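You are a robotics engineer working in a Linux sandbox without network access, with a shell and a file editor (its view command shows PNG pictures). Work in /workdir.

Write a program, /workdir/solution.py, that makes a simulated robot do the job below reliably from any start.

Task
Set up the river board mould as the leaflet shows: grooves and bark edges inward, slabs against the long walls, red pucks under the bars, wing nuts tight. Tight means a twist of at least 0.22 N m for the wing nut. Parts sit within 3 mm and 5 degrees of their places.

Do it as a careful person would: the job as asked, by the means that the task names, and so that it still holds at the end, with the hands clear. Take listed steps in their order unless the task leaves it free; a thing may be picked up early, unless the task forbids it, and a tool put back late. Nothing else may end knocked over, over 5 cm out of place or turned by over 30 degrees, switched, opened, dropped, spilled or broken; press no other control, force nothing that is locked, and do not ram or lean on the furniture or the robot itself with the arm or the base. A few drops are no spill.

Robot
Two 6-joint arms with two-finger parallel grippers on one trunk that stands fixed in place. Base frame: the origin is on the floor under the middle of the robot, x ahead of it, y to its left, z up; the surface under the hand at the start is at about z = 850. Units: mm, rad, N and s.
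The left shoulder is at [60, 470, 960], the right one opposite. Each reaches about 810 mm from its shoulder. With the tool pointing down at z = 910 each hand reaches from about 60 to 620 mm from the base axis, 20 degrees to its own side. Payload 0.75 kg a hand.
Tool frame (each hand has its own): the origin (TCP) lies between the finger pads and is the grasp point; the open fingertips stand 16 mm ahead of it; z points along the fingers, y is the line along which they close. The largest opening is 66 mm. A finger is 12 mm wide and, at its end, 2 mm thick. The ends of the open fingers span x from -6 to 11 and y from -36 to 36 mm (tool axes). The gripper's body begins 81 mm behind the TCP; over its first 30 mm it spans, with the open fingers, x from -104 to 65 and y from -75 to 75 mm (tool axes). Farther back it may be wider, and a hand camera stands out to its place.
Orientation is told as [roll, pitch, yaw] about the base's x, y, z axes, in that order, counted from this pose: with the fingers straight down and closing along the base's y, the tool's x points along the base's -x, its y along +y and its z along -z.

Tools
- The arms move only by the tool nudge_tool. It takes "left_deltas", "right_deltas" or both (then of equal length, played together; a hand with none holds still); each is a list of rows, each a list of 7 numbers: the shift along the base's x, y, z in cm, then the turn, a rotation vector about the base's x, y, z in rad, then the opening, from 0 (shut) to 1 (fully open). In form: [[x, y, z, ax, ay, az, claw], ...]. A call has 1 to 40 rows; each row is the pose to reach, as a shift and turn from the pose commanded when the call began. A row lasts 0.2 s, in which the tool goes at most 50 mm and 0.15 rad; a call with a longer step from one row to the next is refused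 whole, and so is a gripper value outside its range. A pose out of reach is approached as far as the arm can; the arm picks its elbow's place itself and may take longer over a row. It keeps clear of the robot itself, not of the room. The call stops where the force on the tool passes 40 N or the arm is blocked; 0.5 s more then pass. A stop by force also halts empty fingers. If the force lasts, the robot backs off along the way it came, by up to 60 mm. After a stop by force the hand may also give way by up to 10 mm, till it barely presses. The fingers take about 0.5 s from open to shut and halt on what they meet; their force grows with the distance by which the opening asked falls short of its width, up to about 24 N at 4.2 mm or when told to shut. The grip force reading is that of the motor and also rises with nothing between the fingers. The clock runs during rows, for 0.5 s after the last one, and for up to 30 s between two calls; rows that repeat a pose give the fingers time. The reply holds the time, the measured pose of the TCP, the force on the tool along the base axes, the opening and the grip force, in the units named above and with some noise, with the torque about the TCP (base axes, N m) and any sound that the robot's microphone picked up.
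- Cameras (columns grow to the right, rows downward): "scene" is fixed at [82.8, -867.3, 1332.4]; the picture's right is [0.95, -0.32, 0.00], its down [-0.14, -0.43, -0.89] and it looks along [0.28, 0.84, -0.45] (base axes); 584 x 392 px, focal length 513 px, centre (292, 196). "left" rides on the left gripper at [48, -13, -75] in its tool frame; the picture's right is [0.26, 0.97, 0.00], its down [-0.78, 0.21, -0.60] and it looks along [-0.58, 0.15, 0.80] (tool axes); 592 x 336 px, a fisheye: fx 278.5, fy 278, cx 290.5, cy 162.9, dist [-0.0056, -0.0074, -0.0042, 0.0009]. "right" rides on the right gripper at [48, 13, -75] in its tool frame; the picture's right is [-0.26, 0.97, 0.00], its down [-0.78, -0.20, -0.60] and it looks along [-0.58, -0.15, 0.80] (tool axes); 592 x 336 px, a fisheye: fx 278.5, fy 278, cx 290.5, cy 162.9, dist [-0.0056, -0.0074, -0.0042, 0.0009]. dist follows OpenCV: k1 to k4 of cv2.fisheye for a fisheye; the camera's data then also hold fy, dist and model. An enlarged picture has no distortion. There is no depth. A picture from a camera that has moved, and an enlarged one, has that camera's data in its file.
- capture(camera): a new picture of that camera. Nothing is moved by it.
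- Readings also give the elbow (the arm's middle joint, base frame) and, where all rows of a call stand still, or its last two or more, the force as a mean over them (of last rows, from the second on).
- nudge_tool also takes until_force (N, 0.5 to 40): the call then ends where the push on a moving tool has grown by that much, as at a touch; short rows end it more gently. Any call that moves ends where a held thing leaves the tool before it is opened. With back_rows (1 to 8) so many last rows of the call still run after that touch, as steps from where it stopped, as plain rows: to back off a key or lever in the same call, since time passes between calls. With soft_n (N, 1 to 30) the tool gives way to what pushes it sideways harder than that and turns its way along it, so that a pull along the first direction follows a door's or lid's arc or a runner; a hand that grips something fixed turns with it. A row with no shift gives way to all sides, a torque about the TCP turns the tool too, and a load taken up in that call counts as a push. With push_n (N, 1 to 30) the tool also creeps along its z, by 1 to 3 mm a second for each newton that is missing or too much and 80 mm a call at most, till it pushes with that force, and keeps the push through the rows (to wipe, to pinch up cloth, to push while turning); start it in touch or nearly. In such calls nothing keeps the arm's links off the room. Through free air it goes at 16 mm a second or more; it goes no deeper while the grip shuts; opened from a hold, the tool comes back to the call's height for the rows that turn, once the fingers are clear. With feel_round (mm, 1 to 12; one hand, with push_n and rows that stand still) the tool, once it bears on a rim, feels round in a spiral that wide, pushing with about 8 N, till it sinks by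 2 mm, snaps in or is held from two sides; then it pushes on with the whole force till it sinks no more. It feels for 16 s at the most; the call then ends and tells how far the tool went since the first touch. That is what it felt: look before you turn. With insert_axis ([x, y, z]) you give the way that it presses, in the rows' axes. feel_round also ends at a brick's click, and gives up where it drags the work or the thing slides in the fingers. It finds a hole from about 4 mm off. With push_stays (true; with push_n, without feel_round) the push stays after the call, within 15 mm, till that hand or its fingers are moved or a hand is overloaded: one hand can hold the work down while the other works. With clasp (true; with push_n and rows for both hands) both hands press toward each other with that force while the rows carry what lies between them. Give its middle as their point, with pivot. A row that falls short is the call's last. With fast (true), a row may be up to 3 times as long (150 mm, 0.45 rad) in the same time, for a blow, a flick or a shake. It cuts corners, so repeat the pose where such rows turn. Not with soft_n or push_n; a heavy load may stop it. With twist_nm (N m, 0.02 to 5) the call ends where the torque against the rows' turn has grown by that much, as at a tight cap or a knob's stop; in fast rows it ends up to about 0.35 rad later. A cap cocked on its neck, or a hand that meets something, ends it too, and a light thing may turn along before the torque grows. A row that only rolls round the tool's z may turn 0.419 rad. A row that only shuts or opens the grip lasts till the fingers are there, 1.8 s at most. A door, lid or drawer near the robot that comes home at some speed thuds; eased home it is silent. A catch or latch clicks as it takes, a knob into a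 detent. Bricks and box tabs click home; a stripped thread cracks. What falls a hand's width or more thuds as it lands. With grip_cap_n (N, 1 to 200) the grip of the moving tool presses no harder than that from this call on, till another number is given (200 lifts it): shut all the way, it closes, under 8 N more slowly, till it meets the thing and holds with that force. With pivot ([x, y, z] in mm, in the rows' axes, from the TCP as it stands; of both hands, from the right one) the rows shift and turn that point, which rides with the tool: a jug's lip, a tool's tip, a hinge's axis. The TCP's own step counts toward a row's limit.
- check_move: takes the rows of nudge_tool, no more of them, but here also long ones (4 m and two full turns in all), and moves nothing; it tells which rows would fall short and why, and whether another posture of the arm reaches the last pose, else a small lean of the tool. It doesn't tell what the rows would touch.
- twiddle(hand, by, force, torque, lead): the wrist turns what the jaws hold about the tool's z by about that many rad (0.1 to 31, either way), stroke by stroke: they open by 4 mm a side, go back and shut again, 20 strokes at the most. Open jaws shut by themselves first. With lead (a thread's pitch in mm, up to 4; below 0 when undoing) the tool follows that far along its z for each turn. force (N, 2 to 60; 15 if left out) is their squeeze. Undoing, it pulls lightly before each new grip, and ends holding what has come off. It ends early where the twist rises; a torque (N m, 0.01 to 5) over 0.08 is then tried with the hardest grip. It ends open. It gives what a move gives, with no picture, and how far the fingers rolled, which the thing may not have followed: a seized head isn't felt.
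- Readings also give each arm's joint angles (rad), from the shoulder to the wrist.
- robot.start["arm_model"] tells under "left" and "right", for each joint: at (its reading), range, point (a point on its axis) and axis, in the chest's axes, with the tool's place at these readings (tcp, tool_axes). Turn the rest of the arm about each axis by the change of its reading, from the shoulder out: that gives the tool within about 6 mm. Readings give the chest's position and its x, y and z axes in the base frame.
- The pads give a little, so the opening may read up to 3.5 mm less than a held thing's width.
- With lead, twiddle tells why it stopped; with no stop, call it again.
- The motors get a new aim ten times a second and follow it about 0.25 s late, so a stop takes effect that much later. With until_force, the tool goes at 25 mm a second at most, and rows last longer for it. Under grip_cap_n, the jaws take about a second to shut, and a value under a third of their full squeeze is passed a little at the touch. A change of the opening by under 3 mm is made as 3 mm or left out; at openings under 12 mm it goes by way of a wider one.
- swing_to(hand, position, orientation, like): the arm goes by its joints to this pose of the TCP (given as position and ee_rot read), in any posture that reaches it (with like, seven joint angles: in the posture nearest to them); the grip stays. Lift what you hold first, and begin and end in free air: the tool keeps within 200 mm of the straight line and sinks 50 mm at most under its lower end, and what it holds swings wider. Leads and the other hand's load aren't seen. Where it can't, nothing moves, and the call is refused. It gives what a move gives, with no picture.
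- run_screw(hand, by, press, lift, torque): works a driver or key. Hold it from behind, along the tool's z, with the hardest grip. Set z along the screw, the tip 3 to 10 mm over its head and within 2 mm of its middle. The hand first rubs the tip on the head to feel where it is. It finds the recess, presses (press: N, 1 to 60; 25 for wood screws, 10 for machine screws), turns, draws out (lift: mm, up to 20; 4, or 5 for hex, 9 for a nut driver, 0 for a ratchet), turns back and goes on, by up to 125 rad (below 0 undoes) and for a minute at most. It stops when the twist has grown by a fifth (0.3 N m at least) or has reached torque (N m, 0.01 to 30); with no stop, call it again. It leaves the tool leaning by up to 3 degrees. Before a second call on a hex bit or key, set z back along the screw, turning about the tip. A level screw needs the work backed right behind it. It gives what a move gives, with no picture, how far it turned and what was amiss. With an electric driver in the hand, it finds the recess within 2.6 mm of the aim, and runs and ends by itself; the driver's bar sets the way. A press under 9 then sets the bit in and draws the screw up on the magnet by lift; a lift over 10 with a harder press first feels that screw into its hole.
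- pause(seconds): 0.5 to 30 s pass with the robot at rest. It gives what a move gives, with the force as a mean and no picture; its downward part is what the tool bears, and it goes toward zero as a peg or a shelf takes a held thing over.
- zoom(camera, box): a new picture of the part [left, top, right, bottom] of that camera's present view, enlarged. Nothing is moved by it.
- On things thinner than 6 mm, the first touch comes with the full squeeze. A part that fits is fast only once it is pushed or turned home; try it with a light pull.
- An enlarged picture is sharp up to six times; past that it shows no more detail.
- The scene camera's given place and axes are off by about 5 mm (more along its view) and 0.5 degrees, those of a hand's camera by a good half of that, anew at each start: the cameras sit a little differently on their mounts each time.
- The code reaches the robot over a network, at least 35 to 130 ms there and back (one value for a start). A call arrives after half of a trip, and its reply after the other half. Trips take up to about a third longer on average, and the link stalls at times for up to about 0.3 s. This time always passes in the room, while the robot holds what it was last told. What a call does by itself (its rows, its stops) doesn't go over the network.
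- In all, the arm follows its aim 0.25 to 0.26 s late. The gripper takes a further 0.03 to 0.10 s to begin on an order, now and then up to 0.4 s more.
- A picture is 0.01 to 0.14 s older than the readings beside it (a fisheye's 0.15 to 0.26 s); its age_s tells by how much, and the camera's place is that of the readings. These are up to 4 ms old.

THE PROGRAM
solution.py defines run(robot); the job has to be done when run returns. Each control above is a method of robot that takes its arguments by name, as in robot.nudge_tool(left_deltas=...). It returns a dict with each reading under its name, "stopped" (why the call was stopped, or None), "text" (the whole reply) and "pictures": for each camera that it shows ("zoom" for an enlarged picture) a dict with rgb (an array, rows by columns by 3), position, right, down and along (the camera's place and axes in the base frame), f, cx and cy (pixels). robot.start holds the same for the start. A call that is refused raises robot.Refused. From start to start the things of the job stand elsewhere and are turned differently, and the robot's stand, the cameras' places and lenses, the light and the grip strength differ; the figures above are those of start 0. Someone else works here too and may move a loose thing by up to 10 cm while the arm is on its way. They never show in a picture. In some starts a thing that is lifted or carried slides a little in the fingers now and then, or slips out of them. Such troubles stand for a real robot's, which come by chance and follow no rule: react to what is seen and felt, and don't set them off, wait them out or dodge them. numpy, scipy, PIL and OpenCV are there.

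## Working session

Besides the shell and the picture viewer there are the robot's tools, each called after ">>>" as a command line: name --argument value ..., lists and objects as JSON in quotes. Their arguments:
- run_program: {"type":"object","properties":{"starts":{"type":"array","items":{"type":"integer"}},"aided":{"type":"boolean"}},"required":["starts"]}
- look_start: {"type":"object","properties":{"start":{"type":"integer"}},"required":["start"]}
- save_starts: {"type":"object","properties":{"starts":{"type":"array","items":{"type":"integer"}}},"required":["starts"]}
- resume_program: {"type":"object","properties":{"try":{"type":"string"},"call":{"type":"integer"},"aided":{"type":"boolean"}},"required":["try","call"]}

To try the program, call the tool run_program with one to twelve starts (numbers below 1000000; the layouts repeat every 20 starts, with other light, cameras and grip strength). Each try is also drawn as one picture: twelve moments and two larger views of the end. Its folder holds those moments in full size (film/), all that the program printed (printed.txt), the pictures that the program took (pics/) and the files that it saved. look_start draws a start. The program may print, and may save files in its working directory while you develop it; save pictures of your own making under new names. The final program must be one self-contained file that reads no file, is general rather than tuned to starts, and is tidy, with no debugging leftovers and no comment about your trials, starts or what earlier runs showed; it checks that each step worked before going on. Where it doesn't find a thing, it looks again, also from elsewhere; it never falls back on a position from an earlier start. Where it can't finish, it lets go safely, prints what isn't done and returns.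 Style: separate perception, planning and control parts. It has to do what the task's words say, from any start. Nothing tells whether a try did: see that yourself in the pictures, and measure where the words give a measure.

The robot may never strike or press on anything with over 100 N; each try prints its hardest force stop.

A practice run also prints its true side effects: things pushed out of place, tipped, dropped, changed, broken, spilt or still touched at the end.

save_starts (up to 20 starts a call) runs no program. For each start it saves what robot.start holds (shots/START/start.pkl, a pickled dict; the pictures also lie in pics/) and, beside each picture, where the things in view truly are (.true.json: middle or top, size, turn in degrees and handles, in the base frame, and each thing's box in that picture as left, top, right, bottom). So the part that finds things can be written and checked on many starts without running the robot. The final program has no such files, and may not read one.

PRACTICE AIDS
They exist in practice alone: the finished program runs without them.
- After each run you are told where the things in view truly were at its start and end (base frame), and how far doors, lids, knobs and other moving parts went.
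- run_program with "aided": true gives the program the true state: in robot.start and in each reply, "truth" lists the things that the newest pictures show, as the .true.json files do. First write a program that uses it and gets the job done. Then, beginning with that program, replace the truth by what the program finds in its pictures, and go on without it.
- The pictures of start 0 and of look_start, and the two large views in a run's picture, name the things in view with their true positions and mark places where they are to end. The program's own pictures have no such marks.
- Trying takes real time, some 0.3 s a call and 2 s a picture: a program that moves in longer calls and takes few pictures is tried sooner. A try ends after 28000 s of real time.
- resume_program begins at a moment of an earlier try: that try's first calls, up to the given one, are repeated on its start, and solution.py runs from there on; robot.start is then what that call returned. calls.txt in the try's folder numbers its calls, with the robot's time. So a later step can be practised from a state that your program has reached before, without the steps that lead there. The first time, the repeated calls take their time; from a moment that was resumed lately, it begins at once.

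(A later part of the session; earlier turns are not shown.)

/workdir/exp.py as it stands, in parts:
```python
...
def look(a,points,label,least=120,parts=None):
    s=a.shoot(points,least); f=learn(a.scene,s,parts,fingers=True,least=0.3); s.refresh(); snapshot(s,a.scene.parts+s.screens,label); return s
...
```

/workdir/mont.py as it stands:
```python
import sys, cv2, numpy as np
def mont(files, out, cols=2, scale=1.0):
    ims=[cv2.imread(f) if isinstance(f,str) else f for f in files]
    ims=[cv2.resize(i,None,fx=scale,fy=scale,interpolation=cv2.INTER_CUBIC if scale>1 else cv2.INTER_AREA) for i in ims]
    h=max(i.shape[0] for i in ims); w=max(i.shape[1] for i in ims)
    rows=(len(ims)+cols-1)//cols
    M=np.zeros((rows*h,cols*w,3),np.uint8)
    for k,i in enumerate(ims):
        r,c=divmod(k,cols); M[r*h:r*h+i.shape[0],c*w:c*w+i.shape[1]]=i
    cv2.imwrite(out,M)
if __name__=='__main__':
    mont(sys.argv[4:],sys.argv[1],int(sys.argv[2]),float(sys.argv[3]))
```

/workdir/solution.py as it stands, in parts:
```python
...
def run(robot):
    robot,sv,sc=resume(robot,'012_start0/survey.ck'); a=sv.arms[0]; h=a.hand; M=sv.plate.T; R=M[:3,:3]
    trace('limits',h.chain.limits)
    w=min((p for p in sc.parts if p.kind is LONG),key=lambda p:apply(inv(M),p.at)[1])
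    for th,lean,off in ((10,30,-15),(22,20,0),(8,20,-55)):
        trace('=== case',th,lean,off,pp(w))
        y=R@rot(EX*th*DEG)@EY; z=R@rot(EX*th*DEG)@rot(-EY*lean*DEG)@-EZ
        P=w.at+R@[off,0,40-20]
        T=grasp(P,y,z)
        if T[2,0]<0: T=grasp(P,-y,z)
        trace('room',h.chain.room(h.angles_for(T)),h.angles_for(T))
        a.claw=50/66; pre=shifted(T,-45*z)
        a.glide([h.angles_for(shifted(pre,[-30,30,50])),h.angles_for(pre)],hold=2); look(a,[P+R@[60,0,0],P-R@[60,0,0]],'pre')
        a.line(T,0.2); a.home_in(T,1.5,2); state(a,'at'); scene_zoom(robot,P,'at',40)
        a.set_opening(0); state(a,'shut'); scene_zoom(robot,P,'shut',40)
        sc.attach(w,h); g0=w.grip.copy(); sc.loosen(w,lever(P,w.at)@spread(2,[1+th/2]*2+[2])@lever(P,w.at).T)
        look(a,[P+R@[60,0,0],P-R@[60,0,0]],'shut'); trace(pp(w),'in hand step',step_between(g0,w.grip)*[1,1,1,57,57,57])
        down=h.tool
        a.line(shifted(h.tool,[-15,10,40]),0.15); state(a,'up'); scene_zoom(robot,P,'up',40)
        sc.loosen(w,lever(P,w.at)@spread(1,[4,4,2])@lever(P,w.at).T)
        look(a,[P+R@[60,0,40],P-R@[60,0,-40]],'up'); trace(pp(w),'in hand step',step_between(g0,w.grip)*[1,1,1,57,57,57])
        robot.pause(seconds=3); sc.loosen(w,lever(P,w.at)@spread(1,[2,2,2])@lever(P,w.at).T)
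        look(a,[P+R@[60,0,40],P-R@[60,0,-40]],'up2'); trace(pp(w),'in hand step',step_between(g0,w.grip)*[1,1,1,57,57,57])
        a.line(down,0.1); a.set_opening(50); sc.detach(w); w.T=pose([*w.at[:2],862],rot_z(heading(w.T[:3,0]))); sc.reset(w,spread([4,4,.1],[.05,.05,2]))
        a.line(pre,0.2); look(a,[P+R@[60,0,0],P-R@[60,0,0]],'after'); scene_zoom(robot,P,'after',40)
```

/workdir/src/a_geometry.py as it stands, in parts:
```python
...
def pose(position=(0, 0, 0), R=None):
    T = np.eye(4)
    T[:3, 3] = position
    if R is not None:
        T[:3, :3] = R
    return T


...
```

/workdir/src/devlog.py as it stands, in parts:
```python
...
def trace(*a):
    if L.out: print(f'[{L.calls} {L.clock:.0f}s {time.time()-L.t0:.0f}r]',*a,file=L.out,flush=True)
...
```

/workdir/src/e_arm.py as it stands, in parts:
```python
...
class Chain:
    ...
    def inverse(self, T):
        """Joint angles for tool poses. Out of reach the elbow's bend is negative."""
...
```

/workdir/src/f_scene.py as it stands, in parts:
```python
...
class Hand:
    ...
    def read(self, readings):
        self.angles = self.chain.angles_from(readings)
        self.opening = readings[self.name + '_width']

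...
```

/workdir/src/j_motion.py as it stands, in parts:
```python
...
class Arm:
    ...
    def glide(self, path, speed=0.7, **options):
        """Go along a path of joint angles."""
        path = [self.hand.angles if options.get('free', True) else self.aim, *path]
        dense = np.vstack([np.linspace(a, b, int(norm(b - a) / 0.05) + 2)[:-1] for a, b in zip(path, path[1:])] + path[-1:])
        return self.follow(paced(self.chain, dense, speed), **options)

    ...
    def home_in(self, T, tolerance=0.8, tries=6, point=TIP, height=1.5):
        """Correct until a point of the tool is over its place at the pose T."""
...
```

```bash
cd /workdir/runs/019_start0; cat log.txt | cut -c1-260; ls snap; rm -f ../../tmp/a.png; python3 ../../mont.py ../../tmp/a.png 4 1 snap/*_sc.jpg
```

```text
[41 0s 0r] limits [[-3.05 -3.19  0.27 -3.05  0.2  -3.06]
 [ 3.05 -0.15  2.91  3.05  2.2   3.05]]
[41 0s 0r] === case 10 30 -15 long wall [520.4    9.62 862.06] yaw -96.1 z [ 0.03  0.   57.3 ]
[41 0s 0r] room 0.40805356622038635 [-0.62 -0.56  0.75 -0.49  0.99 -1.97]
[43 85s 7r]    learn left 0.75 277 [ 0.1 -0.2  0.6 -0.  -0.  -0. ]
[44 88s 11r]       home 0 [ -3.59   4.13 -17.59] [ 1.52  1.89 -0.19]
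[45 89s 13r]       home 1 [ -3.02   3.85 -17.39] [ 1.77  1.45 -0.24]
[46 90s 15r]       home 2 [ -2.96   3.87 -17.25] [ 1.7   1.43 -0.06]
[46 90s 15r] at tip [524.95  20.66 899.3 ] w 50.2 ff 0.4 F [5.0, -8.5, 19.3] M [0.69, 0.18, 0.12] lead [-0.19 17.47  2.63  8.64  7.92 -5.03]
[48 92s 19r] shut tip [526.68  22.87 904.35] w 0.0 ff 19.0 F [-3.0, -0.3, 17.0] M [-0.14, -0.17, 0.04] lead [ -4.41  28.52  -3.04   8.56   9.97 -13.6 ]
[50 92s 21r]    learn left 0.15 169 [ 0.  -0.   0.2 -0.  -0.  -0. ]
[50 92s 21r] long wall [520.69   9.92 862.34] yaw -96.1 z [ 0.12 -0.08 57.3 ] in hand step [0. 0. 0. 0. 0. 0.]
[51 95s 24r] up tip [514.14  42.57 911.31] w 0.0 ff 18.8 F [-0.4, 0.8, -1.9] M [-0.04, -0.15, 0.03] lead [ -5.49 -30.1   -1.74 -12.78  -4.17  -1.75]
[53 95s 26r]    learn left 0.22 173 [ 0.1 -0.   0.3  0.  -0.1 -0. ]
[53 95s 26r] long wall [506.62  31.92 868.61] yaw -96.1 z [ 2.18 -3.26 57.16] in hand step [0. 0. 0. 0. 0. 0.]
[55 99s 30r]    learn left 0.19 174 [ 0.1 -0.   0.3  0.  -0.  -0. ]
[55 99s 30r] long wall [506.74  31.78 869.92] yaw -96.1 z [ 2.14 -3.17 57.17] in hand step [0. 0. 0. 0. 0. 0.]
[59 105s 42r]    learn left 0.4 258 [ 0. -0. -0.  0. -0.  0.]
[60 105s 43r] === case 22 20 0 long wall [528.87  20.51 862.  ] yaw -95.7 z [-0.  -0.  57.3]
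[60 105s 43r] room 0.4564065959686908 [-0.71 -0.61  0.83 -0.15  0.83 -2.16]
[62 108s 47r]    learn left 0.35 315 [-0. -0. -0.  0.  0. -0.]
[63 111s 49r]       home 0 [1.38 0.74 3.05] [-0.07 -0.19  0.23]
[64 112s 51r]       home 1 [ 0.01 -1.37  4.03] [-0.19 -0.23 -0.13]
[65 114s 52r]       home 2 [-0.09 -2.02  3.24] [-0.42 -0.2  -0.12]
[65 114s 52r] at tip [528.96  22.53 878.76] w 49.4 ff 0.0 F [3.2, -2.3, 0.1] M [0.13, 0.12, -0.03] lead [-1.51 -5.14 -2.99 -2.8   0.35  1.4 ]
[67 116s 53r] shut tip [529.19  21.69 881.03] w 0.0 ff 15.7 F [-4.7, 2.9, -1.1] M [-0.09, -0.14, 0.0] lead [-1.49 -4.98  3.77 -0.32 -4.98  1.56]
[69 116s 55r]    learn left 0.04 101 [ 0.  -0.   0.2 -0.  -0.   0. ]
[69 116s 55r] long wall [529.43  20.95 862.25] yaw -95.6 z [ 0.06 -0.1  57.3 ] in hand step [0. 0. 0. 0. 0. 0.]
[70 119s 56r] up tip [516.25  32.22 917.46] w 0.0 ff 16.1 F [5.0, -4.9, -0.4] M [0.07, 0.15, -0.07] lead [-1.64 -9.73  5.9   0.6  -0.9   1.02]
[72 119s 57r]    learn left 0.04 130 [-0.1  0.  -0.4  0.   0.  -0. ]
[72 119s 58r] long wall [516.39  31.13 898.52] yaw -95.3 z [ 0.45 -0.34 57.29] in hand step [0. 0. 0. 0. 0. 0.]
[74 123s 60r]    learn left 0.04 152 [-0.   0.  -0.2  0.   0.  -0. ]
[74 123s 60r] long wall [516.03  31.1  898.73] yaw -95.3 z [ 0.43 -0.33 57.29] in hand step [0. 0. 0. 0. 0. 0.]
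[78 130s 66r]    learn left 0.35 314 [-0.  0. -0.  0.  0.  0.]
[79 130s 66r] === case 8 20 -55 long wall [529.82  21.26 862.  ] yaw -95.8 z [-0.  -0.  57.3]
[79 130s 66r] room 0.4150645054938883 [-0.58 -0.57  0.71 -0.32  1.14 -2.05]
[81 133s 68r]    learn left 0.32 377 [ 0. -0. -0. -0. -0. -0.]
[82 136s 71r]       home 0 [ 0.41  0.48 -2.01] [0.09 0.21 0.43]
[83 137s 72r]       home 1 [ 0.41  0.63 -0.81] [ 0.17 -0.15 -0.25]
[83 137s 72r] at tip [535.23  75.33 882.81] w 49.8 ff 0.1 F [-2.1, 1.9, -0.5] M [-0.11, -0.13, 0.04] lead [ 0.85  4.09 -0.    1.56 -0.23  2.37]
[85 139s 73r] shut tip [534.66  75.71 881.38] w 0.0 ff 18.5 F [4.7, -2.9, 1.5] M [0.1, 0.14, -0.06] lead [ 0.91  4.02 -4.13  1.61  1.31  2.25]
[87 139s 74r]    learn left 0.03 105 [ 0.  -0.   0.1 -0.  -0.   0. ]
[87 139s 74r] long wall [530.24  21.54 861.89] yaw -95.8 z [ 0.11 -0.08 57.3 ] in hand step [0. 0. 0. 0. 0. 0.]
[88 142s 75r] up tip [519.98  86.11 914.25] w 0.0 ff 19.0 F [6.0, -4.6, 0.4] M [0.13, 0.14, -0.06] lead [  0.12 -12.13   5.05  -0.29  -2.2    1.67]
[90 142s 77r]    learn left 0.05 152 [-0.2  0.1 -0.9  0.1  0.1 -0. ]
[90 142s 77r] long wall [515.51  31.99 894.16] yaw -95.7 z [ 0.94 -0.64 57.28] in hand step [0. 0. 0. 0. 0. 0.]
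[92 146s 79r]    learn left 0.04 151 [-0.1  0.1 -0.8  0.1  0.1 -0. ]
[92 146s 79r] long wall [515.65  32.1  894.67] yaw -95.6 z [ 0.88 -0.61 57.29] in hand step [0. 0. 0. 0. 0. 0.]
[96 153s 83r]    learn left 0.37 307 [ 0.  0.  0. -0.  0.  0.]
0043_pre.jpg
0047_sc.jpg
0049_sc.jpg
0050_shut.jpg
0052_sc.jpg
0053_up.jpg
0055_up2.jpg
0059_after.jpg
0060_sc.jpg
0062_pre.jpg
0066_sc.jpg
0068_sc.jpg
0069_shut.jpg
0071_sc.jpg
0072_up.jpg
0074_up2.jpg
0078_after.jpg
0079_sc.jpg
0081_pre.jpg
0084_sc.jpg
0086_sc.jpg
0087_shut.jpg
0089_sc.jpg
0090_up.jpg
0092_up2.jpg
0096_after.jpg
0097_sc.jpg
```

View /workdir/tmp/a.png

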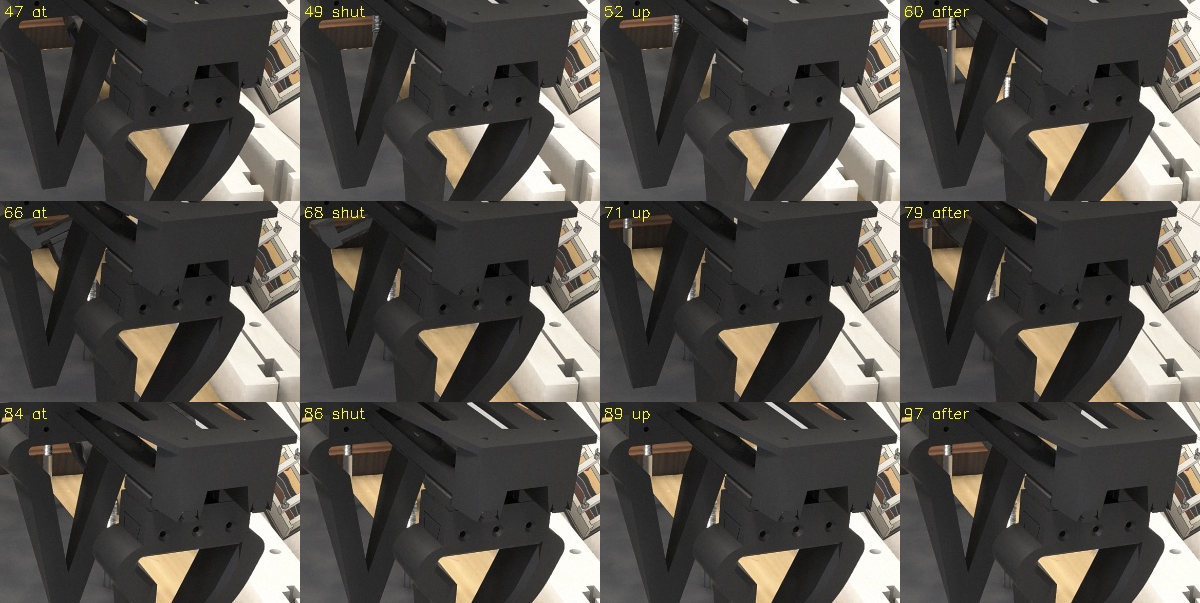

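```bash
cd /workdir/runs/019_start0; rm -f ../../tmp/a.png; python3 ../../mont.py ../../tmp/a.png 2 0.7 snap/0043* snap/0050* snap/0059* snap/0062*
```

```text
(no output)
```

View /workdir/tmp/a.png

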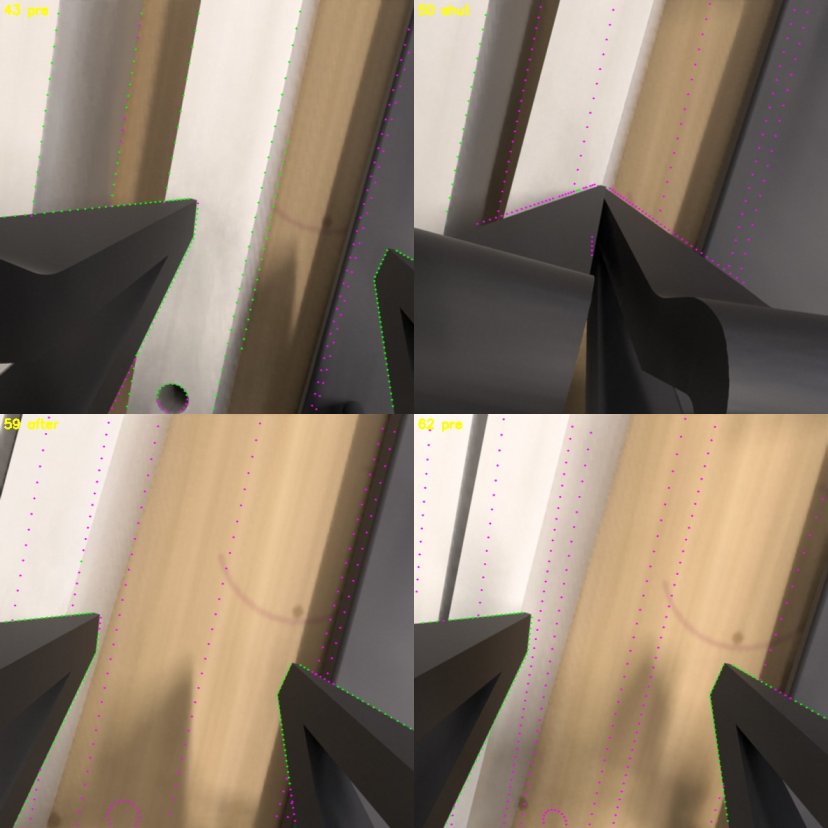

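```bash
cd /workdir; python3 - <<'EOF'
s=open('solution.py').read()
s=s.replace("    trace('limits',h.chain.limits)\n","    b=sv.arms[1]; b.glide([b.chain.inverse(pose([330,-470,1320],rot(-EY*0.8)@TOOL_DOWN))])\n")
s=s.replace("hold=2); look(a,[P+R@[60,0,0],P-R@[60,0,0]],'pre')\n","hold=2); look(a,[P+R@[60,0,0],P-R@[60,0,0]],'pre'); a.home_in(pre,2.5,3,height=5)\n")
s=s.replace("w.at+R@[off,0,40-20]","w.at+R@[off,0,40-18]")
open('solution.py','w').write(s)
EOF
```

```text
(no output)
```

>>> resume_program --try "012_start0" --call 41

```text
start 0: the program ran to its end; ended at 163 s after 63 calls; force stops 0; side effects: none; picture: runs/020_start0/film.png
truly, at the start (base frame, mm): long mould wall middle [527.0, 10.0, 882.0], turned -96.0 degrees; end wall middle [379.0, 487.0, 882.0], turned -62.0 degrees; clamp bar middle [390.0, -199.0, 870.0], turned -96.0 degrees; long mould wall middle [586.0, 4.0, 882.0], turned 84.0 degrees; end wall middle [566.0, 546.0, 876.0], turned -59.0 degrees; clamp bar middle [384.0, -259.0, 870.0], turned -96.0 degrees; walnut slab middle [455.0, 250.0, 874.0], turned 174.0 degrees; ash slab middle [465.0, 341.0, 874.0], turned 174.0 degrees; pressure puck middle [283.0, -309.0, 869.0], turned -96.0 degrees; wide washer middle [278.0, -361.0, 871.0], turned -96.0 degrees; pressure puck middle [353.0, -316.0, 869.0], turned -96.0 degrees; wide washer middle [347.0, -368.0, 871.0], turned -96.0 degrees; pressure puck middle [433.0, -328.0, 869.0], turned 84.0 degrees; wide washer middle [417.0, -375.0, 871.0], turned -96.0 degrees; pressure puck middle [546.0, -366.0, 869.0], turned -24.0 degrees; wide washer middle [487.0, -383.0, 871.0], turned -96.0 degrees
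truly, at the end (base frame, mm): long mould wall middle [542.0, 16.0, 882.0], turned -96.0 degrees; end wall middle [379.0, 487.0, 882.0], turned -62.0 degrees; clamp bar middle [390.0, -199.0, 870.0], turned -96.0 degrees; long mould wall middle [586.0, 4.0, 882.0], turned 84.0 degrees; end wall middle [566.0, 547.0, 876.0], turned -59.0 degrees; clamp bar middle [384.0, -258.0, 870.0], turned -96.0 degrees; walnut slab middle [455.0, 250.0, 874.0], turned 174.0 degrees; ash slab middle [465.0, 341.0, 874.0], turned 174.0 degrees; pressure puck middle [283.0, -309.0, 869.0], turned -96.0 degrees; wide washer middle [278.0, -361.0, 871.0], turned -96.0 degrees; pressure puck middle [353.0, -316.0, 869.0], turned -96.0 degrees; wide washer middle [347.0, -368.0, 871.0], turned -96.0 degrees; pressure puck middle [433.0, -328.0, 869.0], turned 84.0 degrees; wide washer middle [417.0, -375.0, 871.0], turned -96.0 degrees; pressure puck middle [546.0, -366.0, 869.0], turned -24.0 degrees; wide washer middle [487.0, -383.0, 871.0], turned -96.0 degrees
```

```bash
cd /workdir/runs/020_start0; cat log.txt | cut -c1-220; rm -f ../../tmp/a.png; python3 ../../mont.py ../../tmp/a.png 4 1 snap/*_sc.jpg
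```

```text
[42 83s 2r] === case 10 30 -15 long wall [520.4    9.62 862.06] yaw -96.1 z [ 0.03  0.   57.3 ]
[42 83s 2r] room 0.40984364140447194 [-0.62 -0.56  0.74 -0.49  1.   -1.97]
[44 88s 7r]    learn left 0.76 282 [-0.1 -0.3  0.6 -0.  -0.  -0. ]
[44 88s 7r]       home 0 [14.34 10.86  4.08] [-1.64 -0.76 -1.08]
[45 90s 9r]       home 1 [16.18 13.18  2.48] [ 0.36 -1.28  0.84]
[46 91s 11r]       home 2 [3.11 1.81 0.78] [ 0.1  -0.27  0.34]
[47 92s 13r]       home 3 [1.23 1.66 0.14] [0.17 0.03 0.19]
[48 95s 17r]       home 0 [-7.07 -6.48 -2.69] [ 0.03  0.94 -0.83]
[49 96s 19r]       home 1 [-5.38 -5.33 -0.63] [-0.24  0.41 -0.17]
[50 97s 21r]       home 2 [-5.43 -5.36 -0.67] [-0.29  0.48 -0.17]
[50 97s 21r] at tip [527.41  29.9  884.73] w 50.2 ff 0.1 F [-6.4, 1.0, 5.0] M [0.31, 0.06, 0.28] lead [-7.51 -0.22  3.7  -5.48 -2.89 -4.52]
[52 99s 24r] shut tip [527.48  29.78 884.71] w 25.1 ff 23.8 F [-0.6, -1.8, 8.4] M [0.43, 0.34, 0.05] lead [-7.77 -0.68  4.12 -4.1  -2.77 -4.84]
[54 99s 25r]    learn left 0.72 206 [ 0.  -0.   0.1 -0.  -0.   0. ]
[54 99s 25r] long wall [521.34   9.66 863.25] yaw -98.1 z [ 2.5  -0.06 57.24] in hand step [ 0.6  -0.2  -0.69 -3.09  0.65  0.55]
[55 102s 30r] up tip [516.83  49.27 897.41] w 24.7 ff 24.3 F [6.1, -6.2, -2.8] M [0.18, 0.11, -0.04] lead [ -7.48 -25.77  -2.92  -6.5    1.37 -13.88]
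[57 102s 32r]    learn left 0.72 201 [-0.1  0.  -0.1  0.   0.  -0. ]
[57 102s 32r] long wall [509.59  29.59 874.91] yaw -97.4 z [ 4.13 -1.21 57.13] in hand step [ 1.03 -0.09 -0.52 -2.72  1.65 -0.79]
[59 106s 39r]    learn left 0.73 203 [ 0. -0. -0.  0. -0. -0.]
[59 106s 39r] long wall [510.82  30.81 875.5 ] yaw -97.2 z [ 4.07 -1.24 57.14] in hand step [ 1.05 -0.09 -0.52 -2.73  1.65 -0.84]
[63 113s 50r]    learn left 0.58 274 [-0.4  0.1  0.2 -0.  -0.   0. ]
[64 113s 51r] === case 22 20 0 long wall [534.49  13.78 862.  ] yaw -96.0 z [ 0.   0.  57.3]
[64 113s 51r] room 0.41764059849742974 [-0.71 -0.57  0.75 -0.15  0.87 -2.17]
[66 116s 54r]    learn left 0.76 347 [-0.  -0.   0.2  0.   0.   0. ]
[66 116s 54r]       home 0 [-3.07 -4.07 -1.04] [-0.51  0.11 -0.01]
[67 117s 55r]       home 1 [-0.61 -0.69 -1.78] [-0.11  0.19  0.07]
[68 120s 56r]       home 0 [ 0.74 -0.35  2.1 ] [-0.31 -0.14  0.17]
[69 121s 57r]       home 1 [-2.38 -1.42 -0.04] [-0.07  0.24 -0.19]
[70 122s 57r]       home 2 [1.07 0.08 4.07] [-0.14 -0.11 -0.06]
[70 122s 57r] at tip [533.42  13.7  879.92] w 49.8 ff 0.0 F [4.5, -2.9, 0.0] M [0.12, 0.06, -0.02] lead [ 0.59 -4.99 -4.72 -1.81  5.24  1.85]
[72 124s 60r] shut tip [533.24  13.45 880.74] w 25.1 ff 24.2 F [-1.4, 1.3, 0.3] M [-0.18, -0.09, 0.01] lead [ 1.84 -3.82 -4.29 -4.92  4.45  7.3 ]
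[74 124s 62r]    learn left 0.67 174 [-0.1  0.  -0.1  0.   0.  -0. ]
[74 124s 62r] long wall [529.36  14.34 861.69] yaw -97.2 z [11.78 -0.77 56.07] in hand step [  0.89   5.28  -1.73 -11.35   1.13  -3.07]
[75 127s 66r] up tip [517.88  23.84 904.81] w 25.1 ff 24.5 F [7.1, -6.8, -3.5] M [0.06, -0.02, -0.04] lead [  0.82 -19.9    5.95  -3.51  -3.24   2.63]
[77 127s 67r]    learn left 0.71 190 [-0.1  0.1  0.2  0.  -0.  -0. ]
[77 127s 67r] long wall [513.07  25.41 885.43] yaw -97.0 z [11.96 -1.94 56.  ] in hand step [  0.85   5.93  -1.55 -10.47   1.11  -2.84]
[79 131s 71r]    learn left 0.67 190 [-0.1  0.   0.   0.  -0.  -0. ]
[79 131s 71r] long wall [512.65  25.64 885.93] yaw -97.0 z [12.14 -2.01 55.96] in hand step [  0.87   5.94  -1.61 -10.64   1.06  -2.89]
[83 138s 77r]    learn left 0.48 338 [-0.4  0.  -0.2  0.   0.  -0. ]
[84 138s 78r] === case 8 20 -55 long wall [531.79  14.75 862.  ] yaw -95.6 z [ 0.   0.  57.3]
[84 138s 78r] room 0.37341004826546154 [-0.58 -0.54  0.64 -0.32  1.17 -2.06]
[86 141s 80r]    learn left 0.44 369 [-0. -0. -0.  0. -0. -0.]
[86 141s 80r]       home 0 [-4.14  1.22 -9.31] [0.87 0.71 0.06]
[87 142s 80r]       home 1 [-0.23  0.92 -1.38] [0.12 0.25 0.04]
[88 145s 82r]       home 0 [2.3  0.58 0.68] [0.06 0.01 0.14]
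[89 146s 84r]       home 1 [ 1.77 -1.03  1.36] [-0.2  -0.22 -0.25]
[90 147s 87r]       home 2 [ 1.81 -1.26  1.48] [-0.2  -0.13  0.19]
[90 147s 87r] at tip [535.79  70.7  882.52] w 49.8 ff 0.1 F [2.0, -1.1, 0.3] M [-0.04, 0.0, 0.02] lead [  0.73   7.58 -11.32  -0.7    4.35  -2.55]
[92 149s 89r] shut tip [535.96  70.9  882.73] w 25.1 ff 23.5 F [2.7, -1.4, 3.1] M [0.03, 0.06, 0.01] lead [ -0.28   8.84 -13.52   1.43   6.15  -0.91]
[94 149s 91r]    learn left 0.64 203 [ 0.1  0.  -0.   0.  -0.   0. ]
[94 149s 91r] long wall [532.46  14.68 862.77] yaw -95.1 z [-3.7   0.49 57.17] in hand step [ 0.27  0.09 -0.8   3.73  0.18  0.78]
[95 152s 95r] up tip [520.33  80.9  909.12] w 24.7 ff 23.8 F [3.4, -2.6, -3.4] M [0.23, 0.0, 0.0] lead [  0.79 -18.32   4.89  -1.42  -2.93  -1.89]
[97 152s 97r]    learn left 0.78 243 [ 0.1 -0.3  0.  -0.1  0.  -0. ]
[97 152s 97r] long wall [515.82  25.66 886.6 ] yaw -95.7 z [-4.06 -2.15 57.11] in hand step [-1.14  0.27  0.89  4.79 -1.58  1.71]
[99 156s 100r]    learn left 0.8 245 [-0.   0.   0.1  0.  -0.  -0. ]
[99 156s 100r] long wall [516.17  25.73 886.79] yaw -95.7 z [-4.44 -2.56 57.07] in hand step [-1.58  0.19  1.21  4.99 -2.07  1.93]
[103 163s 108r]    learn left 0.64 334 [ 0.   0.1  0.2 -0.  -0.   0. ]
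```

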